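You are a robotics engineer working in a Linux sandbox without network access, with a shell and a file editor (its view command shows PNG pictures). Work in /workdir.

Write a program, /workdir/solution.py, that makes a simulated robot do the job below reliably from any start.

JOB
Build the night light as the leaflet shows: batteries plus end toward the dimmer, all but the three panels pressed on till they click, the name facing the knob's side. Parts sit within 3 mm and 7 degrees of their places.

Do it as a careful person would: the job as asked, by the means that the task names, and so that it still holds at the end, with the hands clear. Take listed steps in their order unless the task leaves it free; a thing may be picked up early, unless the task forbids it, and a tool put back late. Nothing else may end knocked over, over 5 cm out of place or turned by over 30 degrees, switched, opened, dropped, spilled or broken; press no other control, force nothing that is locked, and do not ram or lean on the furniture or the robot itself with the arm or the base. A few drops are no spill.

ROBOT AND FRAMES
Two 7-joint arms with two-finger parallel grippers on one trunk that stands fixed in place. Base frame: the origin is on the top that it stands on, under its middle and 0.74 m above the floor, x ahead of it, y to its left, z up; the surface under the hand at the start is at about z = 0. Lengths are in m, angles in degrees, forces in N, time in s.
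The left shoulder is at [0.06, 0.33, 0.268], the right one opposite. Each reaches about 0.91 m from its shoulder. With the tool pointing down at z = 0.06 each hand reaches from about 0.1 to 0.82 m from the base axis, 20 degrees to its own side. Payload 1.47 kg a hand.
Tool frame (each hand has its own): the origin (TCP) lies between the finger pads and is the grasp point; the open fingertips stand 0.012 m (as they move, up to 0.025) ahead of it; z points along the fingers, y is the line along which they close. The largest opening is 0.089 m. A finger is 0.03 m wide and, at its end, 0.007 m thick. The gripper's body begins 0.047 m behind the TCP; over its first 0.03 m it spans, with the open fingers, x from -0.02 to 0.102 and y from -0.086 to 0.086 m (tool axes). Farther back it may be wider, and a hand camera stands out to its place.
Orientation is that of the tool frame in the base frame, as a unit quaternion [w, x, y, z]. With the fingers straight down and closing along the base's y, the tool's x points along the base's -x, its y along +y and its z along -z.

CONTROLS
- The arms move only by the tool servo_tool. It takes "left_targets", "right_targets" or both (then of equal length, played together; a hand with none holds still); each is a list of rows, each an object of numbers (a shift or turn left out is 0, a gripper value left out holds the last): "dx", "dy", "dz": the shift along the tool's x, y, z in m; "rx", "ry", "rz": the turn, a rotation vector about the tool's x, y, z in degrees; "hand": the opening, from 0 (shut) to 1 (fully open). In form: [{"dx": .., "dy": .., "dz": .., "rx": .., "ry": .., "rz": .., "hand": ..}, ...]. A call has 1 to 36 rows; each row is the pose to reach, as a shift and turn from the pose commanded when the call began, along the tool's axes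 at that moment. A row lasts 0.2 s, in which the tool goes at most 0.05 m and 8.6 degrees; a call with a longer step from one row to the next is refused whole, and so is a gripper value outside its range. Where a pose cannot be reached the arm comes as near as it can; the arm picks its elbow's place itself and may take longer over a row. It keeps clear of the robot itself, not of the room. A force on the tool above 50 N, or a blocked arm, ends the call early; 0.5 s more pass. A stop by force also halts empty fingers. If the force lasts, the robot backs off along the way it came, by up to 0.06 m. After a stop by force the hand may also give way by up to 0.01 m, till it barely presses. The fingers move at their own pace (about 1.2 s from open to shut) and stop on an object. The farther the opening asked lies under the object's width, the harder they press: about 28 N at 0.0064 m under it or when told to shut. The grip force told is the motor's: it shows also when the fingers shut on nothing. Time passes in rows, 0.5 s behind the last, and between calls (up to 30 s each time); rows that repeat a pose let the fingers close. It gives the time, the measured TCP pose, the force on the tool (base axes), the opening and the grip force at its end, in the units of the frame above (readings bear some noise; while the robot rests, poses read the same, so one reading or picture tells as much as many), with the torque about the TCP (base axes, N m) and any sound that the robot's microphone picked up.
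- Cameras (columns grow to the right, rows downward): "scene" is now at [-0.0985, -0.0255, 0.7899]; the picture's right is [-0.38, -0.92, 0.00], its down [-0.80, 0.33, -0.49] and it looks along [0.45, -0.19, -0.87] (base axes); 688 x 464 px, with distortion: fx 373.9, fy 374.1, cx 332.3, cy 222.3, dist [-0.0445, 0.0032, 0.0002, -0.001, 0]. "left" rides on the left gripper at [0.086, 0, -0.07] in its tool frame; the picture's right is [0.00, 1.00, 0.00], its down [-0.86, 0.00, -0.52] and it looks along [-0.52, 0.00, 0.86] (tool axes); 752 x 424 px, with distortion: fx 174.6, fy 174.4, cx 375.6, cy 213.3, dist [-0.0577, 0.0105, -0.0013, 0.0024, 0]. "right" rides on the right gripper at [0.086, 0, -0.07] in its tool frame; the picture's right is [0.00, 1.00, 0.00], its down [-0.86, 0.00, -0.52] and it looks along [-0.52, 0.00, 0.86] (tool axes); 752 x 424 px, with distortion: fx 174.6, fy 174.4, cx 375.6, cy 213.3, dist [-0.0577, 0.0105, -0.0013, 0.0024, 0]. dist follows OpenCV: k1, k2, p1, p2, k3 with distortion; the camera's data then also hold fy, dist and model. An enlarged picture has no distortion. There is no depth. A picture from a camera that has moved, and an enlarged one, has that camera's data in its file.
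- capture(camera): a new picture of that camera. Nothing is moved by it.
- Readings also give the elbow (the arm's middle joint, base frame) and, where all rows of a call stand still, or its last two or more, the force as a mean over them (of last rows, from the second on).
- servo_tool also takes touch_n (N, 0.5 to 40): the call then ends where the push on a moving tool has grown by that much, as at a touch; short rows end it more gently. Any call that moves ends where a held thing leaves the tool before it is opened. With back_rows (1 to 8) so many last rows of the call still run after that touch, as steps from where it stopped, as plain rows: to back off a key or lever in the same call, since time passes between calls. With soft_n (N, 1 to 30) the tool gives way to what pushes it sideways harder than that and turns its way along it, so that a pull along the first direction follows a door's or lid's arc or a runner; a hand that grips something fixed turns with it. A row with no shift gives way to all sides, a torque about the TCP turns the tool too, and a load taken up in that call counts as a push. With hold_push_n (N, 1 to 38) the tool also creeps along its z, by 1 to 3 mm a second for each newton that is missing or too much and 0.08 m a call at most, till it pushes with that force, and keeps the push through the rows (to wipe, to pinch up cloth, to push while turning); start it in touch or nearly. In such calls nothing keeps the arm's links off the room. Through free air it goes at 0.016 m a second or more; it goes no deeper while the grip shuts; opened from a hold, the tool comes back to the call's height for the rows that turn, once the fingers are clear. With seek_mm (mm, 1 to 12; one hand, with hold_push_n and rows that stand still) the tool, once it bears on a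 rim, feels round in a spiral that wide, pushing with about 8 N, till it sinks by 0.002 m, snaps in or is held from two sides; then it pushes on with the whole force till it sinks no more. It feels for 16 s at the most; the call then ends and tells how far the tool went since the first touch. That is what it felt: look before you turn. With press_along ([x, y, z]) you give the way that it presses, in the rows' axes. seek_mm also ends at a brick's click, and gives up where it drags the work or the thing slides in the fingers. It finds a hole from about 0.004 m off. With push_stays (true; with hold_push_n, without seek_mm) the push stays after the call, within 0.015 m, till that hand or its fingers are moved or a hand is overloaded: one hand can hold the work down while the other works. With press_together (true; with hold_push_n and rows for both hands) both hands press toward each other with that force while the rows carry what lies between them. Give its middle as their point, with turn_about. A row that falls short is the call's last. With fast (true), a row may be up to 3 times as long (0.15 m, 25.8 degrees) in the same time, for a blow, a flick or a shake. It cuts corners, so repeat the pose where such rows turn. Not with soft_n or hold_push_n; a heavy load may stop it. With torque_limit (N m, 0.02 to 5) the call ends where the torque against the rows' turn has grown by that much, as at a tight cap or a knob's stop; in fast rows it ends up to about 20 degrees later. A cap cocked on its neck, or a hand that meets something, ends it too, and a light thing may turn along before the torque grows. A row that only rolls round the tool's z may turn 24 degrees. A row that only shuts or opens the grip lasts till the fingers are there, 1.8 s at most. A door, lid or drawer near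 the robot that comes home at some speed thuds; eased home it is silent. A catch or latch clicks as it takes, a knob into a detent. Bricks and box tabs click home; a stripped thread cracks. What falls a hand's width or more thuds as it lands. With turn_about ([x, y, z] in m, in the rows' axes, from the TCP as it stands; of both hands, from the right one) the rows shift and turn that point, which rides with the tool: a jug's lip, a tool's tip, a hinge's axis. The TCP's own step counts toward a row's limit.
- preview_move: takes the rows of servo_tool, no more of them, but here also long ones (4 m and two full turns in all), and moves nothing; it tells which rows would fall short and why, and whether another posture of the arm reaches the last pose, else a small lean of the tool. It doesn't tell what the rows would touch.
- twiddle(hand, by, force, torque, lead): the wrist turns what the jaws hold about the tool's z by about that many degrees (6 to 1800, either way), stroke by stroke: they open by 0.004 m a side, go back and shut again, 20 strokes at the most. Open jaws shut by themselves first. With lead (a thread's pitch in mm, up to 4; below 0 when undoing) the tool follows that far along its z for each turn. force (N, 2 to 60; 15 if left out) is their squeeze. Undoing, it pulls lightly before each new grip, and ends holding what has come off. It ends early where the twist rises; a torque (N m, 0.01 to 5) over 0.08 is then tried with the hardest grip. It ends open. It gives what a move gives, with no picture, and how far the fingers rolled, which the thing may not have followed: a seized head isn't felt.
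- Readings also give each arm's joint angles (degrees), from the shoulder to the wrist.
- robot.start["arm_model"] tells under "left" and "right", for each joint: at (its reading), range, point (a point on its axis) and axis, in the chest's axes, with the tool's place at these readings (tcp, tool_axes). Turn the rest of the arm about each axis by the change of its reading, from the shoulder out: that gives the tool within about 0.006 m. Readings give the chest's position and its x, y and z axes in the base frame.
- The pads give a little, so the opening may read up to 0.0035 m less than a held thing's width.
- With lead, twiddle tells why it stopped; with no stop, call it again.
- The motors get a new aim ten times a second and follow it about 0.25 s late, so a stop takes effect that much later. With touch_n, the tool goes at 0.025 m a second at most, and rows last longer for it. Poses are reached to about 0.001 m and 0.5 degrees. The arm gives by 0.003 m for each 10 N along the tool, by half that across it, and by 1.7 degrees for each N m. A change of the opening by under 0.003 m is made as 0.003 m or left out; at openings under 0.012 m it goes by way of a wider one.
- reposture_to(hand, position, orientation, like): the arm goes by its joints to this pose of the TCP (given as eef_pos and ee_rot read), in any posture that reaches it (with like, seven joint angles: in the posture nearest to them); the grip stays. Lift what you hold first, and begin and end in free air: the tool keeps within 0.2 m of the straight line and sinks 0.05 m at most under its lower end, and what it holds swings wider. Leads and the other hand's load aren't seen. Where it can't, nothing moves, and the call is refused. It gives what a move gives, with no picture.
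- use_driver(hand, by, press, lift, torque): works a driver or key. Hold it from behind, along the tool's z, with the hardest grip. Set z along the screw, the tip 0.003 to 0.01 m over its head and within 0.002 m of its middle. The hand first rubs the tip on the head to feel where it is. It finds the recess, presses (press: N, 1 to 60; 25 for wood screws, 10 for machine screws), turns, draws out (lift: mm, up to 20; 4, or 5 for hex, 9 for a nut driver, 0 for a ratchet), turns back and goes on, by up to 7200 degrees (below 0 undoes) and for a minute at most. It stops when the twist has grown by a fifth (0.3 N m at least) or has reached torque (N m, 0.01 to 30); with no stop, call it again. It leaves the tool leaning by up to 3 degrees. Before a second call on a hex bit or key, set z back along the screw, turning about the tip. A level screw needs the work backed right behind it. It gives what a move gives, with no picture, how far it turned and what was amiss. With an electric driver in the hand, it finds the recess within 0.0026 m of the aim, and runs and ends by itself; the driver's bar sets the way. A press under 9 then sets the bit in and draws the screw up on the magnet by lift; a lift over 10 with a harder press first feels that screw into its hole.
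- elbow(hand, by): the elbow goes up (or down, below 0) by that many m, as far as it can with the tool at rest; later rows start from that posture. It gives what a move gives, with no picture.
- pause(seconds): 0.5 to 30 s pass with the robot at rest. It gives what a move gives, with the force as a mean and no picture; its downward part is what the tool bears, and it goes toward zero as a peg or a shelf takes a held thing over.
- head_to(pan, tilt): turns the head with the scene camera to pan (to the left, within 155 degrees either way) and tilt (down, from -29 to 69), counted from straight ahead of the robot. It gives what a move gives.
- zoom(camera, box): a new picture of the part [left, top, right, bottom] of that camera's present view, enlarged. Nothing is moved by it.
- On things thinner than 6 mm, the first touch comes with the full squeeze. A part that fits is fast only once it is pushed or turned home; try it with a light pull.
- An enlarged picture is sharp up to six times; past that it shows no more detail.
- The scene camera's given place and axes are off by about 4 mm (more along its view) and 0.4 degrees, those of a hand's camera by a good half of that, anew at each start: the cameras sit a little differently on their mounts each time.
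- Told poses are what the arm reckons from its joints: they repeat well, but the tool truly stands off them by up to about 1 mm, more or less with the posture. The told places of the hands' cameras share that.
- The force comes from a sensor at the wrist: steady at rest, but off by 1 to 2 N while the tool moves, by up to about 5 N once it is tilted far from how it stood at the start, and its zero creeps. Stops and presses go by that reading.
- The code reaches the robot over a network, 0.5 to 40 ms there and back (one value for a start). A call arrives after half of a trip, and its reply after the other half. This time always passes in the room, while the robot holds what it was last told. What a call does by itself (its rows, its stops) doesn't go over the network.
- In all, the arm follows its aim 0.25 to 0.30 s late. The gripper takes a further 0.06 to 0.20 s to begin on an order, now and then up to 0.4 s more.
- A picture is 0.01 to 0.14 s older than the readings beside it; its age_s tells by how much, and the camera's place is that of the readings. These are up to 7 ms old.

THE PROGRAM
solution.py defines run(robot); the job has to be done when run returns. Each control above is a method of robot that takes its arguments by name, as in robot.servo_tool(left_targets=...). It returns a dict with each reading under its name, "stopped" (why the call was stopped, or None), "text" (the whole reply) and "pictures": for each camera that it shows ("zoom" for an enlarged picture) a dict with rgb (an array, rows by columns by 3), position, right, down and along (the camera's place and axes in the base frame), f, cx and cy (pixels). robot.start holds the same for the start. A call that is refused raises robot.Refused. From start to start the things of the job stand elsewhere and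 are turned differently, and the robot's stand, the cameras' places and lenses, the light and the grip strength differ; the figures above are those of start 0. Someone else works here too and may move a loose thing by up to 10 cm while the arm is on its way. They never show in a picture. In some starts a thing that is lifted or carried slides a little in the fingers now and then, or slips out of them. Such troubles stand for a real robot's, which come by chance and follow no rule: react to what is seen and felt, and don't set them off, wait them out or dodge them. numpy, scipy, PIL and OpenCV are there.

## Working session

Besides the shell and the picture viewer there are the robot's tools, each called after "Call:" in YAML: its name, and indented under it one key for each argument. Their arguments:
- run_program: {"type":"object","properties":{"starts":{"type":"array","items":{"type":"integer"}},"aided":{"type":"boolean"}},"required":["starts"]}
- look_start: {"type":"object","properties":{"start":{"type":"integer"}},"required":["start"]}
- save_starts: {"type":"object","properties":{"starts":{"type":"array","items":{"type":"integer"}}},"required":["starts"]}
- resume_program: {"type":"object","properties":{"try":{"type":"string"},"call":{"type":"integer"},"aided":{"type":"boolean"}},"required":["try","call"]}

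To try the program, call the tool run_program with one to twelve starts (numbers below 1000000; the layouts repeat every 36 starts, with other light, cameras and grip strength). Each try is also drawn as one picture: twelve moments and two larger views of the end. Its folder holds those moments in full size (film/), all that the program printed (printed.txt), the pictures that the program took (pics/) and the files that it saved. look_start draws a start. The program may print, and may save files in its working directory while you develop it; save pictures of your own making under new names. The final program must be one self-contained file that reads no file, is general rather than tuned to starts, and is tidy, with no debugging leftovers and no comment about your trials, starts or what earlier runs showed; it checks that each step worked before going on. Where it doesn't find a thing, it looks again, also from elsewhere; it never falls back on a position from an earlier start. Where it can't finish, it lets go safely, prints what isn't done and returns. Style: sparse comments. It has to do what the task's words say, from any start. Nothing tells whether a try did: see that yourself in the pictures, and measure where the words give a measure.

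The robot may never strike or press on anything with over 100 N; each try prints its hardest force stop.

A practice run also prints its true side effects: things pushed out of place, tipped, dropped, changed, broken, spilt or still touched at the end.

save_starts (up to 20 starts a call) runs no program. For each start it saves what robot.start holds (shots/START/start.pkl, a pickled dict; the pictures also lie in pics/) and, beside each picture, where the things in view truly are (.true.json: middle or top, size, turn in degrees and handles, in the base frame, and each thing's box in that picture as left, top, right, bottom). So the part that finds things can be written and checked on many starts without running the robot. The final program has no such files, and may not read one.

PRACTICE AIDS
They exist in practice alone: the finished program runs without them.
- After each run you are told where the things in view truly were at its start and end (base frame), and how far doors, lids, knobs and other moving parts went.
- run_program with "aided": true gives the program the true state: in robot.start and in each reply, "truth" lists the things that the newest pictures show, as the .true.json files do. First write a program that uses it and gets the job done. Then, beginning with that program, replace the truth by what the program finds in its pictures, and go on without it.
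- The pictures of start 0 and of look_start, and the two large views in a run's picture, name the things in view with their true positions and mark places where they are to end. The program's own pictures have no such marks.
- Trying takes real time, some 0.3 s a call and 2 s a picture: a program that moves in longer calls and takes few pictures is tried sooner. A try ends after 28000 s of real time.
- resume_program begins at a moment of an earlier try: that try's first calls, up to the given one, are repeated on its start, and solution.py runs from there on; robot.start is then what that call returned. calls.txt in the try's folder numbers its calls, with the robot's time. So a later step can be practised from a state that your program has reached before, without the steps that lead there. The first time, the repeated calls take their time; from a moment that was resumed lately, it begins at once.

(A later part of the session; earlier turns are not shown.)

```bash
cd /workdir && cat src/k_job.py
```

```text
# ---------------------------------------------------------------- the job

GIVE = 0.5 * MM
# Where a hand may look from: x, y toward its own side, and the way that its camera faces.
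VANTAGES = ((0.3, 0.56, 180), (0.3, 0.08, 180), (0.3, 0.4, 0), (0.28, 0.05, 0), (0.36, 0.3, 180))
# In mm along the base: where a part is aimed after so many misses.
NUDGES = ((0, 0), (0, 0), (0, 0.7), (0, -0.7), (0, 0), (0.9, 0), (-0.9, 0))


class Job:
    def __init__(self, robot):
        self.body = Body(robot)
        self.room, self.eyes = self.body.room, Eyes(self.body)
        self.finder, self.planner = Finder(self.eyes), Planner(self.room)
        self.misses = dict.fromkeys(ORDER, 0)
        self.hand = self.grasp = self.origin = None
        self.clicks = self.tries = 0

    # ---- getting about

    def park(self, hand, *also):
        balls = np.vstack([self.room.standing(other(hand)), *also])
        self.body.travel(hand, self.room.rest_for(hand, balls)[0])

    def go(self, column):
        """Takes a hand to the top of its column, with the other arm out of the way."""
        hand, partner = column.hand, other(column.hand)
        rest, gap = self.room.rest_for(partner, np.vstack([column.balls, self.room.standing(hand)]))
        if gap < LEAST_ROOM or self.room.way(partner, rest) is None:
            rest = self.room.rest_for(partner, column.balls)[0]
            self.park(hand, self.room.swept(partner, rest, self.room.opening[partner], self.room.load[partner]))
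        self.body.travel(partner, rest)
        self.body.travel(hand, column.posture)

    def guarded(self, hand, target):
        if self.body.slide(hand, target, touch=7):
            raise Trouble(f"the {hand} hand met something")

    def step_aside(self, hand, reaches, low=0.0):
        """Moves sideways for a better view, where the hand can also go lower; returns the step and that depth."""
        tool = self.body.tool[hand]
        for depth, reach in itertools.product((low, low / 2, 0) if low else (0,), reaches):
            steps = [side * reach * unit(tool[:3, 1] * (1, 1, 0)) for side in (-1, 1)]
            gaps = [self.room.straight(hand, frame(step) @ tool, frame(step - depth * UP) @ tool) for step in steps]
            if max(gaps) > LEAST_ROOM:
                step = steps[np.argmax(gaps)]
                self.guarded(hand, frame(step) @ tool)
                return step, depth
        return np.zeros(3), 0.0

    def rise(self, hand):
        """Straight up to the travel height, and clear of what stands near."""
        lowest = np.min(self.room.standing(hand)[len(self.room.arms[hand].ball_link):] @ (0, 0, 1, -1))
        tops = [corners_of(name, pose)[:, 2].max() + 0.02 for name, pose in self.room.poses.items()
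                if name in PANELS and np.linalg.norm((pose - self.body.tool[hand])[:2, 3]) < 0.09]
        height = max([TRAVEL_HEIGHT, *tops]) - lowest
        if height > 0.008:
            self.body.nudge(hand, height * UP)

    def bear_down(self, hand, aim, force, depth, till_click=False):
        """Lowers the tool in steps, by depth at most, till it pushes with force, and eases off again.
        Returns how far over aim it got, or None if it met nothing."""
        start, zero, clicks = self.body.tool[hand][2, 3], self.body.force[hand], self.body.clicks
        # The arm gives askew, so a straight push has to be aimed a little toward its shoulder.
        inward = unit((self.room.arms[hand].shoulder - self.body.tool[hand][:3, 3]) * (1, 1, 0))
        strain, felt = np.zeros(3), np.zeros(3)
        for _ in range(28):
            if felt[2] < 2:
                step, strain = -2.2 * MM * UP, np.zeros(3)
            else:
                step = min(force + 1.5 - felt[2], 7) * GIVE * (0.4 * inward - UP)
            if np.linalg.norm(felt) < 1.3:
                step[:2] += 0.7 * (aim - self.body.tool[hand])[:2, 3]
            elif np.linalg.norm(felt[:2]) > 1.2:
                step[:2] += GIVE / 2 * felt[:2]
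            self.body.nudge(hand, step)
            strain, felt = strain + step, self.body.force[hand] - zero
            log('     down', np.round((self.body.tool[hand] - aim)[:3, 3] @ levelled(aim, 0)[:3, :3] * 1e3, 1), np.round(felt @ levelled(aim, 0)[:3, :3], 1), self.body.clicks, level=1.5)
            if felt[2] >= force or start - self.body.tool[hand][2, 3] > depth or till_click and self.body.clicks > clicks:
                break
        height = self.body.tool[hand][2, 3] - aim[2, 3]
        log('   rests at', round(height * 1e3, 1), round(felt[2], 1))
        if felt[2] > 2:
            self.body.nudge(hand, -strain * min(1, felt[2] * GIVE / -strain[2]), step=0.006)
        return height if felt[2] > 2 else None

    # ---- finding

    def survey(self):
        views = [self.eyes.view(camera, picture) for camera, picture in self.eyes.lens.items()]
        self.room.poses["table"] = find_table(views)
        self.room.poses["leaflet"] = candidates(views, "leaflet", (0.25, 0.85, -0.6, 0.6), yaws=range(-150, -25, 2))[0][1]
        self.finder.missing.update(THINGS)

    def search(self, needed):
        """Looks for what is missing with the scene camera, then with the hands' cameras."""
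        free = [hand for hand in HANDS if not self.room.load[hand]]
        for hand in HANDS:
            self.park(hand)
        for hand in free:
            self.body.grip(hand, FULL_OPENING)
            if hand not in self.eyes.calibrated:
                self.eyes.calibrate(hand)
        self.finder.take_stock(self.eyes.overview())
        for (x, y, yaw), hand in itertools.product(VANTAGES, reversed(free)):
            if not self.finder.missing & {"base", *ORDER}:
                break
            tool = pointing_down((x, y * np.sign(self.room.arms[hand].shoulder[1]), 0.27), yaw)
            column = self.room.column(hand, tool, 0, FULL_OPENING)
            if column:
                self.go(column)
                ground = apply(tool, list(itertools.product((-0.25, 0.12), (-0.25, 0.25), [0.27])))
                self.finder.take_stock([self.eyes.zoom_on(hand, ground)])
        for name in self.finder.missing & {*ORDER}:
            self.finder.lose(name)
        if self.finder.missing & needed:
            raise Trouble(f"the {min(self.finder.missing & needed)} is not found")

    # ---- handling

    def holds(self):
        return max(self.grasp.width - 4 * MM, 1.5 * MM) < self.room.opening[self.hand] < self.grasp.width + 2.5 * MM

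    def held(self):
        """The grasp as it is now."""
        return self.grasp._replace(pose=inv(self.room.load[self.hand][1]))

    def pick(self, name):
        plan = self.planner.to_fetch(name)
        if not plan:
            raise Trouble(f"no hand can take the {name}")
        hand, grasp, poses = plan.column.hand, plan.grasp, self.room.poses
        log('plan', name, hand, round(plan.merit * 1e3, 1), grasp.pose[:3, 3] * 1e3, round(lean_of(grasp.pose)))
        self.hand, self.grasp = hand, grasp
        self.go(plan.column)
        if hand not in self.eyes.calibrated:
            self.body.grip(hand, FULL_OPENING)
            self.eyes.calibrate(hand)
        self.body.grip(hand, grasp.entry)
        if name in (*PANELS, "knob") or not stands(name, poses[name]):
            self.step_aside(hand, (0.085, 0.06))
        views = [self.finder.spot(hand, name)]
        pose = self.room.poses[name]
        self.guarded(hand, raised(pose @ grasp.pose, climb(name, pose)))
        tips = np.min(apply(pose @ grasp.pose, finger_balls(grasp.entry)[:, :3])[:, 2]) - 0.004
        self.guarded(hand, raised(pose @ grasp.pose, corners_of(name, pose)[:, 2].max() + 0.018 - tips))
        views.append(self.eyes.zoom_on(hand, corners_of(name, pose, 0.008)))
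        self.finder.measure_lying(views, name)
        report('near', self, name)
        pose = self.room.poses[name]
        for height in (0.008, 0.003, 0.0):
            self.guarded(hand, raised(pose @ grasp.pose, height))
        self.body.grip(hand, 0)
        log('   grip', self.room.opening[hand])
        if not self.holds():
            self.body.grip(hand, grasp.entry)
            raise Trouble(f"the fingers missed the {name}")
        slack = untwist(inv(self.body.tool[hand]) @ pose @ grasp.pose) * (1, 0, 1, 0, 1, 0)
        self.room.load[hand] = name, twist(slack) @ inv(grasp.pose)
        self.origin, self.tries = self.room.poses.pop(name), 0
        self.body.nudge(hand, 0.016 * UP, step=0.008)
        self.rise(hand)

    def let_go(self, pose):
        hand = self.hand
        self.room.poses[self.room.load[hand][0]], self.room.load[hand] = pose, None
        self.body.grip(hand, self.grasp.release)
        self.body.shift(hand, frame((0, 0, -0.012)), step=0.006)

    def set_down(self, places):
        """Sets the part on the first of places that it can be brought to."""
        name, hand = self.room.load[self.hand][0], self.hand
        for place in places:
            put = self.planner.to_put(name, place, hand, self.held())
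            if put:
                target = place @ put.twin @ self.held().pose
                self.go(put.column)
                self.guarded(hand, raised(target, 0.014))
                self.bear_down(hand, target, 3, 0.018)
                self.let_go(settled(name, place @ put.twin))
                return self.rise(hand)
        raise Trouble(f"the {name} can be set down nowhere")

    def look_close(self, name):
        hand, anchor, seat = self.hand, self.room.anchor, self.room.seat(name)
        points = np.vstack([corners_of(anchor, self.room.poses[anchor], 0.004),
                            corners_of(name, self.body.tool[hand] @ self.room.load[hand][1], 0.004)])
        reach = 0.1 if name in ("cover", "strip") else 0.055
        view = self.eyes.zoom_on(hand, apply(seat, np.clip(apply(inv(seat), points), (-reach, -1, -1), (reach, 1, 1))))
        self.finder.measure_load(hand, view)
        self.finder.measure_anchor(view, 1.5, 0.3)
        report('close', self, anchor)

    def gauge(self, name, target):
        """Feels how far the part has slid down in the fingers by setting it on the cover beside its seat."""
        hand, seat = self.hand, self.room.seat(name)
        beside = (-0.03, 0, -0.001) if name == "knob" else (0, 0.008, 0.012)
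        aim = frame(seat[:3, :3] @ beside) @ target
        self.guarded(hand, raised(aim, self.body.tool[hand][2, 3] - aim[2, 3]))
        slide = self.bear_down(hand, aim, 3, self.body.tool[hand][2, 3] - aim[2, 3] + 0.005)
        if slide and abs(slide) > 2 * MM:
            tool = self.body.tool[hand]
            self.room.load[hand] = name, inv(tool) @ raised(tool @ self.room.load[hand][1], -slide)

    def place(self, name):
        """One try at bringing the held part into its seat."""
        hand, part = self.hand, HANDLING[name]
        self.finder.measure_load(hand)
        put = self.planner.to_put(name, self.room.seat(name), hand, self.held())
        if not put or self.tries >= 2 and name not in PANELS:
            return self.set_down(self.planner.stopovers(name, self.origin))

        def target(height=0.0):
            return raised(self.room.seat(name) @ put.twin @ self.held().pose, height)

        self.go(put.column)
        step, near = np.zeros(3), (part.meets + 20) * MM
        if name == "cover":
            step, depth = self.step_aside(hand, (0.105, 0.085), TRAVEL_HEIGHT - 0.064)
            near = climb(name, self.room.seat(name)) - depth
        self.finder.measure_anchor(self.finder.spot(hand, self.room.anchor), 2, 1)
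        self.guarded(hand, frame(step) @ target(near))
        self.look_close(name)
        if not self.holds():
            raise Trouble(f"the {name} has left the fingers")
        aim = frame(self.room.seat(name)[:3, :2] @ NUDGES[self.misses[name] % len(NUDGES)] * MM) @ target()
        for height in [near] * step.any().item() + [(part.meets + 14) * MM, (part.meets + 8) * MM]:
            self.guarded(hand, raised(aim, height))
        log('   aim error', untwist(inv(aim) @ self.body.tool[hand]) * [1e3, 1e3, 1e3, 57.3, 57.3, 57.3])
        self.clicks = self.body.clicks
        height = self.bear_down(hand, aim, 6, (part.meets + 12) * MM)
        if height is not None and height < part.rests * MM or self.body.clicks > self.clicks:
            self.let_go(self.room.seat(name) @ put.twin)
            if name != "name" or put.twin[1, 1] > 0:
                self.room.built.append(name)
            self.tries = 0
            return self.rise(hand)
        self.tries, self.misses[name] = self.tries + 1, self.misses[name] + 1
        self.body.nudge(hand, 0.018 * UP, step=0.009)
        if self.tries == 1 and name in (*PANELS, "knob"):
            self.gauge(name, aim)
        raise Trouble(f"the {name} has not gone in")

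    def press(self, name):
        """Presses the part home with the shut fingertips."""
        plan, rests = self.planner.to_press(name), HANDLING[name].rests * MM
        if not plan:
            raise Trouble(f"no hand reaches the {name} to press it")
        hand = plan.column.hand
        self.go(plan.column)
        self.finder.confirm(hand, name)
        self.body.grip(hand, 0)
        aim = self.room.seat(name) @ plan.grasp.pose
        for height in (0.012, 0.003):
            self.guarded(hand, raised(aim, rests + height))
        height = self.bear_down(hand, aim, 46, rests + 0.0065, till_click=True)
        self.body.nudge(hand, 0.01 * UP)
        self.rise(hand)
        self.tries += 1
        if self.body.clicks == self.clicks:
            if self.tries < 2:
                raise Trouble(f"the {name} has not clicked")
            if height is None or height > 2 * MM:
                self.room.built.remove(name)
                self.finder.lose(name)
                raise Trouble(f"the {name} sits askew")
            print(f"The {name} is pressed fully down, but no click was heard.")

    def advance(self, name):
        """Takes the next step with this part."""
        needed = {self.room.anchor, name}
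        if self.finder.missing & needed:
            self.search(needed)
        elif any(self.room.load.values()):
            self.place(name)
        elif name not in self.room.built:
            self.pick(name)
        else:
            if name in PANELS:
                self.finder.confirm(self.hand, name)
            elif self.body.clicks == self.clicks:
                self.press(name)
            self.room.done.append(name)

    def recover(self):
        """Notes whether the load is gone, and takes the hands up."""
        self.body.call("pause", seconds=1.5)
        if any(self.room.load.values()) and not self.holds():
            self.finder.lose(self.room.load[self.hand][0])
            self.room.load[self.hand] = None
        for hand in HANDS:
            with contextlib.suppress(Trouble):
                self.rise(hand)

    def give_up(self):
        """Sets down what is held: on a free place, else where it came from, else where the hand is."""
        for _ in range(3):
            if not any(self.room.load.values()):
                return
            name, load = self.room.load[self.hand]
            try:
                self.set_down(itertools.chain(self.planner.free_places(name, self.origin), [self.origin]))
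            except Trouble:
                self.recover()
        if any(self.room.load.values()):
            self.body.nudge(self.hand, -self.body.tool[self.hand][2, 3] * UP, step=0.005, touch=4)
            self.let_go(self.body.tool[self.hand] @ load)
            self.rise(self.hand)

    def fit_in(self, name):
        for _ in range(24):
            try:
                self.advance(name)
            except Trouble as trouble:
                print(f"Trying again: {trouble}.")
                self.recover()
            if name in self.room.done:
                return True
        self.give_up()
        return False

    def build(self):
        self.survey()
        for name in ORDER:
            if not self.fit_in(name) and name not in PANELS:
                return


def run(robot):
    job = Job(robot)
    try:
        job.build()
    finally:
        with contextlib.suppress(Trouble):
            job.give_up()
        for hand in HANDS * 2:
            with contextlib.suppress(Trouble):
                job.park(hand)
        undone = [name for name in ORDER if name not in job.room.done]
        print(f"Not done: {', '.join(undone)}." if undone else "The night light is built.")
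```

```bash
cd /workdir && cat src/a_geom.py src/d_parts.py src/f_body.py
```

```text
"""Builds the night light: batteries, light strip, cover, knob and three panels."""
import contextlib
import copy
import functools
import itertools
from collections import namedtuple

import cv2
import numpy as np
from scipy.sparse.csgraph import shortest_path
from scipy.spatial.transform import Rotation

MM = 0.001


# ---------------------------------------------------------------- frames

def unit(v):
    return v / np.maximum(np.linalg.norm(v, axis=-1, keepdims=True), 1e-12)


def dots(a, b):
    return np.sum(a * b, -1)


def ramp(x, zero, one):
    return np.clip((x - zero) / (one - zero), 0, 1)


def frame(xyz=(0, 0, 0), rotation=None):
    T = np.eye(4)
    T[:3, 3] = xyz
    if rotation is not None:
        T[:3, :3] = rotation
    return T


def turn(axis, degrees):
    vector = np.eye(3)["xyz".index(axis)] * degrees
    return Rotation.from_rotvec(vector, degrees=True).as_matrix()


def flat(x, y, z=0.0, yaw=0.0):
    return frame((x, y, z), turn("z", yaw))


def inv(T):
    return frame(-T[:3, :3].T @ T[:3, 3], T[:3, :3].T)


def apply(T, points):
    return np.asarray(points, float) @ T[:3, :3].T + T[:3, 3]


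def twist(v):
    return frame(v[:3], Rotation.from_rotvec(v[3:]).as_matrix())


def untwist(T):
    return np.r_[T[:3, 3], Rotation.from_matrix(T[:3, :3]).as_rotvec()]


def yaw_of(T):
    return float(np.degrees(np.arctan2(T[1, 0], T[0, 0])))


def wrap(degrees):
    return (degrees + 180.0) % 360.0 - 180.0


def raised(T, height):
    return frame((0, 0, height)) @ T


def gap_between(A, B):
    d = untwist(inv(A) @ B)
    return float(np.linalg.norm(d[:3])), float(np.degrees(np.linalg.norm(d[3:])))


def lean_of(T):
    """Degrees between the z axis and the vertical, up or down."""
    return float(np.degrees(np.arccos(min(abs(T[2, 2]), 1.0))))


# ---------------------------------------------------------------- the things of the job
# Each has its origin under its middle. On the base x points to the dimmer and -y to the knob's side.

CELL_PLACES, CELL_ROW, SLOT_ROW, DIMMER = (-60.1, 1.95), -11, 13, (68, -11)
SLOTS = {"moon": (-64, 27.4), "name": (0, 51.4), "star": (64, 19.4)}
CELLS, PANELS = ("first battery", "second battery"), ("star", "moon", "name")
ORDER = (*CELLS, "strip", "cover", "knob", *PANELS)
THINGS = ("base", "stand", "board", "cover", "strip", *PANELS, *CELLS, "knob")
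LYING = frame((0, 0, 7 * MM), turn("y", 90))
UPRIGHT = frame(rotation=turn("x", 90))
TABLE_SIZE = np.array([0.85, 1.4])
SHEET = frame((0, -95 * MM, 2 * MM), turn("x", 62))


def base_solids():
    solids = [block("black", 0, 0, 196, 58, 2.1, 6.45, pitch=3), block("black", 0, 0, 186, 48, 6, 12.65, edges=False)]
    for x in (-60, 60):
        solids += [post("skip", x, SLOT_ROW, 2.3, 12, 22.5, 12, edges=False)]
    for x in CELL_PLACES:
        for kind, dx in (("steel", -27.72), ("brass", 27.72)):
            solids += [block(kind, x + dx, CELL_ROW, 1.6, 9.6, 26.1, 26.4, pitch=1.5),
                       block("skip", x + dx, CELL_ROW, 1.7, 9.7, 12, 26.1, edges=False)]
        for dx, length, width in ((-9.53, 3, 0.9), (9.53, 3.3, 0.9), (9.53, 0.9, 3.3)):
            solids += [block("print", x + dx, CELL_ROW, length, width, 12.65, 12.7, pitch=1)]
        solids += [block("black", x + dx, CELL_ROW + dy, 6, 3, 12, 25, edges=False)
                   for dx in (-17.5, 17.5) for dy in (-8.9, 8.9)]
    return solids + [post("black", *DIMMER, 7.9, 12, 24.25, edges=False), post("steel", *DIMMER, 8.08, 24.25, 24.55),
                     post("skip", *DIMMER, 4.6, 24.55, 43.5, 12, edges=False),
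                     post("skip", *DIMMER, 3.1, 43.5, 52, 12, edges=False)]


def cell_solids():
    return [post("cell", 0, 0, 7, -24.4, 10.25, 32, place=LYING), post("white", 0, 0, 7, 10.25, 24.4, 32, place=LYING),
            post("skip", 0, 0, 2.5, 24.4, 25.7, 8, place=LYING, edges=False)]


def strip_solids():
    return [block("white", 0, 0, 156, 14, 0, 13.2)] + [
        block("led", 14 * i, 0, 4.35, 4.35, 13.2, 13.6, pitch=1.5) for i in range(-5, 6)]


def cover_solids():
    return [block("wood", 0, 0, 196, 58, 0, 36, pitch=3), post("hole", *DIMMER, 5.6, 36, 36.02)] + [
        block("hole", x, SLOT_ROW, length, 5, 36, 36.02, pitch=1.5) for x, length in SLOTS.values()]


def knob_solids():
    return [post("black", 0, 0, 10.7, 0, 8, 36, pitch=1.5), post("steel", 0, 0, 10.5, 8, 17, 36)]


def panel_solids(kind, slot, outlines):
    tab = rectangle(0.7 - slot / 2, slot / 2 - 0.7, 0, 12)
    return [Solid(kind, outline, -2, 2, UPRIGHT) for outline in [tab, *outlines]]


def star_outlines():
    inner, outer = circle(0, 56, 11.85, 5, 54), circle(0, 56, 24.7, 5, 90)
    return [[(-13, 12), (13, 12), (7, 39), (-7, 39)], [(-7, 39), (7, 39), (7, 50), (-7, 50)], inner] + [
        [inner[i], outer[i], inner[(i + 1) % 5]] for i in range(5)]


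SOLIDS = {
    "base": base_solids(), **dict.fromkeys(CELLS, cell_solids()), "strip": strip_solids(),
    "cover": cover_solids(), "knob": knob_solids(),
    "star": panel_solids("pink", SLOTS["star"][1], star_outlines()),
    "name": panel_solids("sky", SLOTS["name"][1], [[(-35.7, 12), (35.7, 12), *circle(0, 74.2, 35.7, 19, 0, 180)]]),
    "moon": panel_solids("yellow", SLOTS["moon"][1], [[(-17, 12), (17, 12), (8.5, 38), (-8.5, 38)], circle(0, 59.1, 22.85, 32)]),
    "stand": [block("wood", 0, 0, 260, 50, 0, 16.5, pitch=4)],
    "board": [block("wood", 0, 0, 90, 100, 0, 6, pitch=4)],
    "leaflet": [block("skip", 0, 148.5, 420, 297, -2, 0, place=SHEET, edges=False)], "table": [],
}


def finger_solids(opening):
    """The pad, core and outer step of both fingers in the tool frame; the links behind them are skipped."""
    half, tip = opening / 2 / MM, tip_lead(opening) / MM
    pieces = (("black", -14.5, 13.26, 0, 2.3, -35.6, -0.9), ("black", -13.5, 15.7, 2.2, 7.02, -37, -1.9),
              ("black", -8, 7.63, 6, 13.98, -37, -10.9), ("skip", -19, 19, 4, 45, -70, -35),
              ("skip", -19, 19, -4, 5, -70, -34))
    return [Solid(kind, rectangle(x0, x1, *sorted((side * (half + y0), side * (half + y1)))), tip + z0, tip + z1,
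                  pitch=1.5, edges=kind != "skip") for side in (-1, 1) for kind, x0, x1, y0, y1, z0, z1 in pieces]


def hand_solids(opening):
    """Generous shapes of what a hand's camera sees of the hand."""
    half, tip = opening / 2 / MM, tip_lead(opening) / MM
    pieces = ((-16, 16.5, -0.3, 8, tip - 39, tip), (-9, 9, 0, 15, tip - 39, tip - 9.5),
              (-20, 20, 2, 23, tip - 50, tip - 29), (-20, 20, -half / 2 + 2, 52, -70, tip - 47))
    return [block("skip", 0, 0, 46, 130, -80, -43, edges=False)] + [
        Solid("skip", rectangle(x0, x1, *sorted((side * (half + y0), side * (half + y1)))), z0, z1, edges=False)
        for side in (-1, 1) for x0, x1, y0, y1, z0, z1 in pieces]


def box(length, width, z0, z1, x=0, y=0, place=np.eye(4)):
    """A box given in mm, as the pose of its middle and its half sizes."""
    return place @ frame(np.array([x, y, (z0 + z1) / 2]) * MM), np.array([length, width, z1 - z0]) / 2 * MM


# The table's boxes are the two walls of its corner and the room kept for what stands in its far corners.
BULK = {
    "base": [box(196, 58, 0, 27), box(9, 9, 0, 52, *DIMMER)], **dict.fromkeys(CELLS, [box(51, 14, 0, 14)]),
    "strip": [box(156, 14, 0, 14)], "cover": [box(196, 58, 0, 36)], "knob": [box(21, 21, 0, 17)],
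    "star": [box(48, 4, 0, 81)], "name": [box(72, 4, 0, 110)], "moon": [box(46, 4, 0, 82)],
    "stand": [box(260, 50, 0, 17)], "board": [box(90, 100, 0, 6)],
    "leaflet": [box(420, 297, -40, 0, y=148.5, place=SHEET), box(420, 60, 0, 265, y=70)],
    "table": [box(1000, 4000, -740, 2500, x=925), box(4000, 1000, -740, 2500, y=1270),
              box(230, 260, 0, 130, 310, 570), box(230, 260, 0, 170, 310, -570)],
}


def seat(x, y, z):
    return frame(np.array([x, y, z]) * MM)


SEATS = {
    "base": seat(0, 0, 0),
    **{name: seat(x, CELL_ROW, 17) for name, x in zip(CELLS, CELL_PLACES)},
    "strip": seat(0, SLOT_ROW, 17.2), "cover": seat(0, 0, 8), "knob": seat(*DIMMER, 45),
    **{name: seat(SLOTS[name][0], SLOT_ROW, 32) for name in PANELS},
}


def tipped(degrees, height):
    return frame((0, 0, height * MM), turn("x", degrees))


# How each thing stands when it is laid out, and roughly how it may come to lie when it falls.
STANDING = {**dict.fromkeys(SOLIDS, [tipped(0, 0)]), **dict.fromkeys(CELLS, [tipped(0, 6), tipped(0, 0)]),
            **dict.fromkeys(PANELS, [tipped(0, 5)])}
FALLEN = {
    **dict.fromkeys([*CELLS, "strip", "cover"], [tipped(0, 10), tipped(0, 22)]),
    **dict.fromkeys(PANELS, [tipped(*lie) for lie in ((-90, 2), (-90, 19), (-90, 46), (-75, 2), (-105, 20), (-50, 2), (-125, 46))]),
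    "knob": [tipped(90, 11), tipped(180, 17), tipped(0, 16), tipped(0, 44)],
}


def stands(name, pose):
    return pose[2, 2] > 0.9999 and any(abs(pose[2, 3] - rest[2, 3]) < 0.5 * MM for rest in STANDING[name])


def holder_of(name, pose):
    """The board or stand that the part is in, if any."""
    if not stands(name, pose) or pose[2, 3] < MM:
        return None
    return "board" if name in CELLS else "stand"


# ---------------------------------------------------------------- moving and taking pictures

ROW_KEYS = ("dx", "dy", "dz", "rx", "ry", "rz")
FULL_OPENING = 0.089
UP = np.array([0.0, 0.0, 1.0])


class Trouble(Exception):
    """A step did not go as it should."""


def camera_pose(picture):
    axes = np.c_[picture["right"], picture["down"], picture["along"]]
    return frame(picture["position"], Rotation.from_matrix(axes).as_matrix())


class Body:
    """The robot's controls. Every reading is passed on to the room."""

    def __init__(self, robot):
        start = robot.start
        self.robot = robot
        self.room = Room({hand: Arm(start["arm_model"][hand], np.array(start["chest position"])) for hand in HANDS})
        self.tool, self.force, self.clicks, self.at_rest = {}, {}, 0, True
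        self.read(start)

    def read(self, reply):
        for hand in HANDS:
            w, *xyz = reply[f"{hand}_ee_rot"]
            self.tool[hand] = frame(reply[f"{hand}_eef_pos"], Rotation.from_quat([*xyz, w]).as_matrix())
            self.force[hand] = np.array(reply[f"{hand}_ft_force"])
            self.room.posture[hand] = np.radians(reply[f"{hand}_joint angles"])
            self.room.opening[hand] = reply[f"{hand}_opening"]

    def call(self, control, **arguments):
        try:
            reply = getattr(self.robot, control)(**arguments)
        except self.robot.Refused as refusal:
            raise Trouble(f"{control} was refused: {refusal}") from None
        heard = str(reply.get("heard", ""))
        self.clicks += "snap" in heard or "click" in heard
        if "left_eef_pos" in reply:
            self.read(reply)
            self.at_rest = control == "pause"
        return reply

    def shift(self, hand, change, step=0.03, touch=None):
        """Moves the tool straight by change, given in its own frame. True if a touch ended the move."""
        total = untwist(change)
        total[3:] = np.degrees(total[3:])
        count = int(max(np.linalg.norm(total[:3]) / step, np.linalg.norm(total[3:]) / 7) + 1)
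        if count > 36:
            half = twist(untwist(change) / 2)
            return self.shift(hand, half, step, touch) or self.shift(hand, inv(half) @ change, step, touch)
        rows = [dict(zip(ROW_KEYS, map(float, total * (i + 1) / count))) for i in range(count)]
        reply = self.call("servo_tool", **{f"{hand}_targets": rows}, **({"touch_n": touch} if touch else {}))
        if "out of reach" in reply["text"]:
            raise Trouble(f"the {hand} hand fell short")
        if reply["stopped"] and not (touch and "as was asked" in reply["stopped"]):
            raise Trouble(reply["stopped"])
        return bool(reply["stopped"])

    def slide(self, hand, target, step=0.03, touch=None):
        return self.shift(hand, inv(self.tool[hand]) @ target, step, touch)

    def nudge(self, hand, offset, step=0.03, touch=None):
        return self.shift(hand, frame(offset @ self.tool[hand][:3, :3]), step, touch)

    def grip(self, hand, opening):
        row = {"hand": float(min(opening / FULL_OPENING, 1.0))}
        self.call("servo_tool", **{f"{hand}_targets": [row]})
        return self.room.opening[hand]

    def travel(self, hand, goal):
        """Takes the arm to a posture by a free way; one that can't be reached is not planned again."""
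        if self.room.apart(hand, goal, self.room.posture[hand]) < 0.004:
            return
        self.room.barred[hand].append(goal)
        way = self.room.way(hand, goal)
        if way is None:
            raise Trouble(f"the {hand} arm has no free way")
        for node in way:
            start = self.room.posture[hand]
            for q in np.linspace(start, node, int(np.abs(node - start)[:6].max() / 1.0) + 2)[1:]:
                tool = self.room.arms[hand].tool_at(q)[0]
                x, y, z, w = Rotation.from_matrix(tool[:3, :3]).as_quat().tolist()
                reply = self.call("reposture_to", hand=hand, position=tool[:3, 3].tolist(),
                                  orientation=[w, x, y, z], like=np.degrees(q).tolist())
                if reply["stopped"]:
                    raise Trouble(reply["stopped"])
                if self.room.apart(hand, q, self.room.posture[hand]) > 0.04:
                    log('   posture', hand, np.degrees(start).round(), np.degrees(q).round(), np.degrees(self.room.posture[hand]).round())
                if self.room.apart(hand, q, self.room.posture[hand]) > 0.08:
                    raise Trouble(f"the {hand} arm took another posture")
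        self.room.barred[hand].pop()

    def picture(self, control, **arguments):
        if not self.at_rest:
            self.call("pause", seconds=0.5)
        return self.call(control, **arguments)["pictures"]
```

```bash
cd /workdir && cat src/e_room.py src/i_plans.py
```

```text
# ---------------------------------------------------------------- planning free ways

LEAST_ROOM, ENOUGH_ROOM, TRAVEL_HEIGHT = 0.004, 0.02, 0.13
# The robot itself refuses to come closer than this to its other arm and to the same arm.
ARMS_APART, LINKS_APART = 0.018, 0.01
Column = namedtuple("Column", "merit hand posture balls")


def other(hand):
    return HANDS[1 - HANDS.index(hand)]


def balls_round(name):
    """Balls that cover a part, in its own frame."""
    pose, half = BULK[name][0]
    cell = max(2 * half.min(), 0.012)
    counts = np.ceil(2 * half / cell - 0.1).astype(int)
    grid = itertools.product(*[((np.arange(n) + 0.5) / n * 2 - 1) * h for n, h in zip(counts, half)])
    centres = apply(pose, list(grid))
    return np.c_[centres, np.full(len(centres), 0.85 * np.linalg.norm(half / counts))]


def ball_gaps(centres, radii, other_centres, other_radii):
    """For each posture, the least gap between two sets of balls."""
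    squares = dots(centres, centres)[..., None] + dots(other_centres, other_centres)[..., None, :]
    squares = squares - 2 * centres @ np.swapaxes(other_centres, -1, -2)
    return (np.sqrt(np.maximum(squares, 0)) - radii[:, None] - other_radii).min((1, 2))


def box_gaps(centres, radii, boxes):
    gaps = np.full(len(centres), 1.0)
    for pose, half in boxes:
        out = np.abs(apply(inv(pose), centres)) - half
        distance = np.linalg.norm(np.maximum(out, 0), axis=-1) + np.minimum(out.max(-1), 0)
        gaps = np.minimum(gaps, (distance - radii).min(1))
    return gaps


def folded(heading, lean):
    return np.radians((heading, lean, 0, 45 - lean / 2, 0, 135 - lean / 2, 0))


def awkwardness(q):
    degrees = np.degrees(np.abs(q))
    return (degrees[:, 2] + 2 * degrees[:, 4] + 12 * np.maximum(degrees[:, 6] - 156, 0)
            + 12 * np.maximum(degrees[:, 3] - 170, 0) + 100 * (q[:, 5] < 0.1)) / 100


class Room:
    """What stands where, as far as it is known, and how clear of it an arm can move."""

    def __init__(self, arms):
        self.arms = arms
        self.poses, self.posture, self.opening = {}, {}, {}
        self.built, self.done = ["base"], []
        self.load = dict.fromkeys(HANDS)
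        self.barred = {hand: [] for hand in HANDS}
        self.random = np.random.default_rng(0)

    @property
    def anchor(self):
        """The part by which the night light is seen."""
        return "cover" if "cover" in self.built else "base"

    def seat(self, name):
        return self.poses["base"] @ SEATS[name]

    def riders(self, name):
        """What moves along with a thing: the rest of the night light, or a holder and all in it."""
        if name == self.anchor:
            return [rider for rider in self.built if rider != name]
        holder = name in self.poses and holder_of(name, self.poses[name])
        return [rider for rider, pose in self.poses.items() if holder and rider != name and holder in (rider, holder_of(rider, pose))]

    def note(self, name, pose):
        if name == self.anchor:
            self.poses.update({rider: pose @ inv(SEATS[name]) @ SEATS[rider] for rider in self.riders(name)})
        elif self.riders(name) and holder_of(name, pose) and gap_between(pose, self.poses[name])[1] < 30:
            move = pose @ inv(self.poses[name])
            self.poses.update({rider: move @ self.poses[rider] for rider in self.riders(name)})
        self.poses[name] = pose

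    @contextlib.contextmanager
    def without(self, name):
        known = self.poses
        self.poses = {rest: pose for rest, pose in known.items() if rest != name}
        yield
        self.poses = known

    def boxes(self, ignore=()):
        return [(pose @ place, half) for name, pose in self.poses.items() for place, half in BULK[name][name in ignore:]]

    def hand_bulk(self, opening, load):
        balls = [hand_balls(opening), finger_balls(opening)]
        if load:
            part = balls_round(load[0])
            balls.append(np.c_[apply(load[1], part[:, :3]), part[:, 3]])
        return np.vstack(balls)

    def bulk(self, hand, q, opening, load):
        """The centres for each posture, the radii and the link of all balls of an arm; 8 is the fingers and load."""
        arm, balls = self.arms[hand], self.hand_bulk(opening, load)
        tool = arm.tool_at(q)
        carried = balls[:, :3] @ np.swapaxes(tool[:, :3, :3], 1, 2) + tool[:, None, :3, 3]
        link = np.where(np.arange(len(balls)) < len(hand_balls(opening)), 7, 8)
        return (np.concatenate([arm.balls(q), carried], 1), np.r_[arm.ball_radius, balls[:, 3]],
                np.r_[arm.ball_link, link])

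    def swept(self, hand, q, opening, load):
        centres, radii, _ = self.bulk(hand, q, opening, load)
        return np.c_[np.vstack(centres), np.tile(radii, len(centres))]

    def standing(self, hand, load=True):
        return self.swept(hand, self.posture[hand], self.opening[hand], load and self.load[hand])

    def clearance(self, hand, q, opening, load=None, touching=None, alone=False, floor=0.0):
        """The least gap for each posture. With touching, the fingers may meet the table and those things."""
        centres, radii, link = self.bulk(hand, q, opening, load)
        robot = np.vstack([MAST_BALLS, self.standing(other(hand))[:3 if alone else None] + (0, 0, 0, ARMS_APART)])
        body, tips = (link > 1) & (link < 8), link == 8
        gaps = [ball_gaps(centres[:, link > 0], radii[link > 0], robot[:, :3], robot[:, 3]),
                box_gaps(centres[:, body], radii[body], self.boxes()),
                box_gaps(centres[:, tips], radii[tips], self.boxes(touching or ())) + (0.008 if touching else 0),
                (centres[..., 2] - radii)[:, body if touching else link > 1].min(1) - floor]
        for far, near in ((link >= 5, link <= 2), (link >= 7, link <= 4), (link == 4, link <= 1)):
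            gaps.append(ball_gaps(centres[:, far], radii[far], centres[:, near], radii[near]) - LINKS_APART)
        return np.min(gaps, 0)

    def apart(self, hand, a, b):
        """The farthest that any part of the arm lies from its like in another posture."""
        centres = self.bulk(hand, np.array([a, b]), self.opening[hand], None)[0]
        return np.linalg.norm(centres[0] - centres[1], axis=1).max()

    def is_barred(self, hand, q):
        return any(np.abs(q - barred).max() < 0.2 for barred in self.barred[hand])

    def easy_postures(self, hand, tool):
        q = self.arms[hand].postures(tool)
        cost = awkwardness(q)
        order = np.argsort(cost)
        order = order[cost[order] < 2.2]
        return q[np.r_[order[:2], order[2::3]][:9]]

    def posture_near(self, hand, tool, q):
        found = self.arms[hand].postures(tool, q[6] + np.radians(np.r_[-12:-2, -2:2:0.2, 2:13]))
        steps = found - q
        # With the upper arm upright, its first and third joints may make up for each other.
        steps[:, 2] += steps[:, 0]
        steps[:, 0] *= min(0.25 + 2 * abs(q[1]), 1)
        costs = np.abs(steps) @ (0.5, 1, 0.3, 1, 1, 1, 2)
        return found[costs.argmin()] if len(found) and np.abs(steps[costs.argmin()]).max() < 1.0 else None

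    def rest_postures(self, hand):
        """Postures with the hand high over its own shoulder."""
        inward = -90 * np.sign(self.arms[hand].shoulder[1]) * self.arms[hand].sense
        return np.array([folded(inward + swing, lean) for swing in (0, 35, -35, 70, -70)
                         for lean in (-20, -44, -8, 10) if swing <= 0 or lean <= -20])

    def rest_for(self, hand, balls):
        """The rest posture that leaves those balls the most room, and that room."""
        q = self.rest_postures(hand)
        centres, radii, _ = self.bulk(hand, q, self.opening[hand], self.load[hand])
        gaps = np.minimum(ball_gaps(centres, radii, balls[:, :3], balls[:, 3] + ARMS_APART),
                          self.clearance(hand, q, self.opening[hand], self.load[hand], alone=True))
        gaps -= [0.02 * self.is_barred(hand, posture) for posture in q]
        best = np.argmax(np.minimum(gaps, 0.04) - 0.002 * np.abs(q - self.posture[hand]) @ JOINT_REACH)
        return q[best], gaps[best]

    def column(self, hand, tool, height, opening, load=None, touching=None):
        """The best way to come straight down to tool from that much higher, or None."""
        q = self.easy_postures(hand, tool)
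        if not len(q):
            return None
        gaps = self.clearance(hand, q, opening, None, touching, alone=True)
        merits = np.minimum(gaps, ENOUGH_ROOM) - 0.004 * awkwardness(q) - 0.0005 * np.abs(q - self.posture[hand]) @ JOINT_REACH
        for i in np.argsort(-merits)[:3]:
            line = [q[i]]
            for share in (0.5, 1.0) if height else ():
                line.append(None if line[-1] is None else self.posture_near(hand, raised(tool, share * height), line[-1]))
            if gaps[i] < LEAST_ROOM or line[-1] is None or self.is_barred(hand, line[-1]):
                continue
            line = np.array(line)
            balls = self.swept(hand, line, opening, load)
            gap = min(self.rest_for(other(hand), balls)[1], *self.clearance(hand, line[-1], opening, load, alone=True),
                      *self.clearance(hand, line, opening, None, touching, alone=True))
            if gap >= LEAST_ROOM:
                return Column(merits[i] - max(min(gaps[i], ENOUGH_ROOM) - gap, 0), hand, line[-1], balls)
        return None

    def straight(self, hand, *tools):
        """The least gap on straight lines from where the tool is through tools."""
        line, here = [self.posture[hand]], self.arms[hand].tool_at(self.posture[hand])[0]
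        for start, end in zip((here, *tools), tools):
            for share in (1 / 3, 2 / 3, 1):
                line.append(self.posture_near(hand, start @ twist(share * untwist(inv(start) @ end)), line[-1]))
                if line[-1] is None:
                    return -1.0
        return self.clearance(hand, np.array(line[1:]), self.opening[hand], self.load[hand]).min()

    def gaps_aloft(self, hand, q):
        return self.clearance(hand, q, self.opening[hand], self.load[hand], floor=TRAVEL_HEIGHT - 0.045)

    def way(self, hand, goal):
        """Postures to pass on the way to goal, or None."""
        start, gaps = self.posture[hand], functools.partial(self.gaps_aloft, hand)
        ends = gaps(np.array([start, goal]))
        for margin in (0.03, 0.015, 0.005) if ends[1] > 0 else ():
            def free(a, b):
                q = np.linspace(a, b, int(np.abs(b - a) @ JOINT_REACH / 0.025) + 2)
                slack = [gap - 0.002 + 0.12 * np.abs(q - end) @ JOINT_REACH for end, gap in zip((start, goal), ends)]
                return np.all(gaps(q) >= np.minimum(margin, np.minimum(*slack)))

            if free(start, goal):
                return [goal]
            for extra in (0, 50):
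                found = self.search(self.waypoints(hand, start, goal, extra, margin), free)
                if found:
                    return found
        return None

    def waypoints(self, hand, start, goal, extra, margin):
        """Start and goal, raised and folded postures over them, and so many random ones."""
        nodes = [start, goal]
        for q in (start, goal):
            tool = self.arms[hand].tool_at(q)[0]
            lifted = [self.posture_near(hand, raised(tool, height), q) for height in (0.05, 0.12, 0.22)]
            heading = np.clip(np.degrees(q[0] + q[2]), -165, 165)
            nodes += [posture for posture in lifted if posture is not None] + [folded(heading, -20), folded(heading, 0)]
        q = self.random.uniform(np.minimum(start, goal) - 0.5, np.maximum(start, goal) + 0.5, (160, 7))
        q[:, 1], q[:, 3] = self.random.uniform((-0.9, 0.8), (0.8, 2.8), (160, 2)).T
        q[:, 2], q[:, 4], q[:, 5], q[:, 6] = 0, 0, np.pi - q[:, 1] - q[:, 3], np.clip(q[:, 6], -2.8, 2.8)
        q = np.vstack([self.rest_postures(hand)[:1], q[(q[:, 5] > 0.1) & (q[:, 5] < 2.8) & (np.abs(q[:, 0]) < 2.9)]])
        return np.vstack([nodes, q[self.gaps_aloft(hand, q) > margin + 0.005][:extra + 1]])

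    @staticmethod
    def search(nodes, free):
        """The shortest free way from the first node to the second; its legs are checked as they are needed."""
        lengths, checked = np.abs(nodes[:, None] - nodes) @ JOINT_REACH + 0.1, set()
        for _ in range(120):
            before = shortest_path(lengths, indices=0, return_predecessors=True)[1]
            if before[1] < 0:
                break
            route = [1]
            while route[0]:
                route.insert(0, before[route[0]])
            for a, b in zip(route, route[1:]):
                if (a, b) not in checked and not free(nodes[a], nodes[b]):
                    lengths[a, b] = lengths[b, a] = 0
                    break
                checked.add((a, b))
            else:
                return list(nodes[route[1:]])
        return None


# ---------------------------------------------------------------- choosing grasps

# In mm: width between the pads, openings to come and to let go with, height of the fingertips on the part,
# how far over its seat it first meets the night light, and how far at most it rests if it went in right.
Handling = namedtuple("Handling", "width entry release tips meets rests")
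HANDLING = {
    **dict.fromkeys(CELLS, Handling(14, 26, 20, 4, 9.5, 8)), "strip": Handling(14, 28, 19, 7.7, 5.5, 3.4),
    "cover": Handling(58, 76, 70, 18, 5, 2.9), "knob": Handling(21, 36, 29, 4, 7, 5.3),
    "star": Handling(4, 20, 14, 51, 12, 9), "name": Handling(4, 20, 14, 78, 12, 9), "moon": Handling(4, 20, 14, 52, 12, 9),
}
# In mm: how high up a fallen panel is taken by its edges, and its width there.
EDGE_HOLDS = {"star": (44, 28), "moon": (59, 45.7), "name": (78, 71.4)}
Grasp = namedtuple("Grasp", "cost pose width entry release")
Put = namedtuple("Put", "merit column twin")
Plan = namedtuple("Plan", "merit grasp column")


def top_grasps(name):
    part = HANDLING[name]
    offsets = {"strip": (0, 25, -25, 50, -50), "cover": (0, 30, -30, 60, -60)}.get(name, (0,))
    tilts = (0,) if name in CELLS else (0, 15, -15, 30, -30)
    rolls = (0, 12, -12, 24, -24) if name in CELLS else (0,)
    yaws = range(0, 360, 30) if name == "knob" else (0, 180)
    for offset, yaw, tilt, roll in itertools.product(offsets, yaws, tilts, rolls):
        tips = part.tips + (13 * np.sin(np.radians(abs(tilt))) if name in ("strip", "knob") else 0)
        axis = 7 if name in CELLS else tips
        pivot = pointing_down((offset * MM, 0, axis * MM), yaw) @ frame(rotation=turn("y", tilt) @ turn("x", roll))
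        cost = (abs(offset) / 15 + abs(tilt) / (2 if name == "strip" else 5) + abs(roll) / 4) * MM
        yield Grasp(cost, pivot @ frame((0, 0, (axis - tips) * MM - tip_lead(part.width * MM))), *np.multiply(part[:3], MM))


def corner_grasps(name, pose):
    """Slanted grasps across a fallen part's x, by the fingers' corners, so that a quarter turn stands it up."""
    up = 1 if pose[2, 1] > 0 else -1
    tilts = (45, 35, 55, 135, 125) if name == "knob" else (45, 35, 55, 70, 90)
    yaws = range(0, 360, 45) if name == "knob" and pose[2, 2] < -0.9 else (0,)
    for tilt, camera_side, yaw in itertools.product(tilts, (1, -1), yaws):
        if name == "knob":
            reach = 1 + 29 * np.sin(np.radians(tilt))
            depth, height, width = 10.3, reach if tilt < 90 else 17 - reach, 21.3
        else:
            depth, (height, width) = 2.2, EDGE_HOLDS[name]
        spin = turn("x", -up * tilt) @ turn("z", -90 * up * camera_side) @ DOWN
        corner = (14.3 * MM * (-camera_side if tilt <= 90 else camera_side), 0, tip_lead(width * MM) - 0.9 * MM)
        tool = flat(0, 0, 0, yaw) @ frame(np.array([0, -up * depth, height]) * MM, spin) @ frame(np.negative(corner))
        yield Grasp(abs(tilt % 90.1 - 45) / 8 * MM, tool, *np.array([width, width + 12, width + 7]) * MM)


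def grasps(name, pose):
    """Ways to hold a part that lies like that, cheapest first. Their poses are the tool's in the part's frame."""
    toppled = pose[2, 2] < 0.8 and name in (*PANELS, "knob")
    return sorted(corner_grasps(name, pose) if toppled else top_grasps(name), key=lambda grasp: grasp.cost)


def twins(name, pose):
    """The poses in which a part looks and works the same."""
    if name in CELLS:
        return [pose @ LYING @ flat(0, 0, 0, roll) @ inv(LYING) for roll in range(-24, 25, 12)]
    return [pose @ flat(0, 0, 0, yaw) for yaw in range(0, 360, {"knob": 30, "strip": 180}.get(name, 360))]


def climb(name, pose):
    """How far a part has to be raised from there to travel."""
    return max(TRAVEL_HEIGHT - corners_of(name, pose)[:, 2].min(), 0.04)


def best_of(options):
    return max(filter(None, options), key=lambda option: option[0], default=None)


class Planner:
    def __init__(self, room):
        self.room = room

    def column(self, name, pose, hand, grasp, opening, touching):
        tool = pose @ grasp.pose
        if tool[2, 2] > -0.5:
            return None
        with self.room.without(name):
            return self.room.column(hand, tool, climb(name, pose), opening, (name, inv(grasp.pose)), touching)

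    def to_pick(self, name, pose, hand, grasp):
        on_base = np.all(np.abs(apply(inv(self.room.poses["base"]), pose[:3, 3])[:2]) < (0.098, 0.029))
        touching = self.room.built if on_base and pose[2, 2] > 0.8 else [holder_of(name, pose)]
        return self.column(name, pose, hand, grasp, grasp.entry, touching)

    def to_put(self, name, pose, hand, grasp):
        """The best column for putting the part there with level jaws, and the twin pose that goes with it.
        A panel held by its edges may go in either way round; the name is then turned afterwards."""
        under, options = [thing for thing in self.room.built if thing != "knob"], []
        turned = [pose @ flat(0, 0, 0, 180)] if name in PANELS and grasp.width > 0.01 and pose[2, 2] > 0.9 else []
        for twin in twins(name, pose) + turned:
            column = abs((twin @ grasp.pose)[2, 1]) < 0.1 and self.column(name, twin, hand, grasp, grasp.release, under)
            detour = 0.012 * (name == "name" and twin[:3, 1] @ pose[:3, 1] < 0)
            options.append(column and Put(column.merit - detour, column, inv(pose) @ twin))
        return best_of(options)

    def to_carry(self, name, start, goal):
        best = None
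        for grasp in grasps(name, start):
            if best and best.merit > ENOUGH_ROOM - 0.005 - grasp.cost:
                break
            for hand in HANDS:
                pick = self.to_pick(name, start, hand, grasp)
                put = pick and (not best or pick.merit - grasp.cost > best.merit) and self.to_put(name, goal, hand, grasp)
                best = best_of([best, put and Plan(min(pick.merit, put.merit) - grasp.cost, grasp, pick)])
        return best

    def free_places(self, name, pose):
        """Free places on the table for a part that is now turned like pose, the roomiest first."""
        flat_down = tipped(90 if pose[2, 1] > 0 else -90, 2)
        rests = [flat_down] if name in PANELS else [np.eye(4), tipped(90, 11)] if name == "knob" else [np.eye(4)]
        balls = balls_round(name)
        for rest in rests:
            places = np.array([flat(x, y, 0, yaw) @ rest for x in np.arange(0.2, 0.46, 0.04)
                               for y in np.arange(-0.42, 0.3, 0.04) for yaw in range(0, 360, 30)])
            with self.room.without(name):
                gaps = box_gaps(np.array([apply(place, balls[:, :3]) for place in places]), balls[:, 3], self.room.boxes())
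            merits = np.minimum(gaps, 0.06) - 0.05 * np.linalg.norm(places[:, :2, 3] - (0.3, 0), axis=1)
            yield from (places[i] for i in np.argsort(-merits)[:280:7] if gaps[i] > 0.015)

    def stopovers(self, name, pose):
        """Free places from which the part can be carried to its seat."""
        return (place for place in self.free_places(name, pose) if self.to_carry(name, place, self.room.seat(name)))

    def to_fetch(self, name):
        """A plan to carry the part to its seat, or else to a stopover."""
        start = self.room.poses[name]
        goals = itertools.chain([self.room.seat(name)], self.stopovers(name, start))
        return next(filter(None, (self.to_carry(name, start, goal) for goal in goals)), None)

    def to_press(self, name):
        """A plan for pressing on the part's top with the shut fingertips."""
        top, seat, best = 2 * BULK[name][0][1][2], self.room.seat(name), None
        for roll in (0, 12, -12, 24, -24):
            cost = abs(roll) / 3 * MM
            if best and best.merit > ENOUGH_ROOM - 0.005 - cost:
                break
            for yaw, hand in itertools.product(range(0, 360, 30 if name in ("knob", "cover") else 180), HANDS):
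                edge = pointing_down((0, 0, top), yaw) @ frame(rotation=turn("x", roll))
                tool = edge @ frame((0, -0.006 * np.sign(roll), -tip_lead(0)))
                column = self.room.column(hand, seat @ tool, climb(name, seat) - top, 0.0, touching=self.room.built)
                best = best_of([best, column and Plan(column.merit - cost, Grasp(cost, tool, 0, 0, 0), column)])
        return best
```

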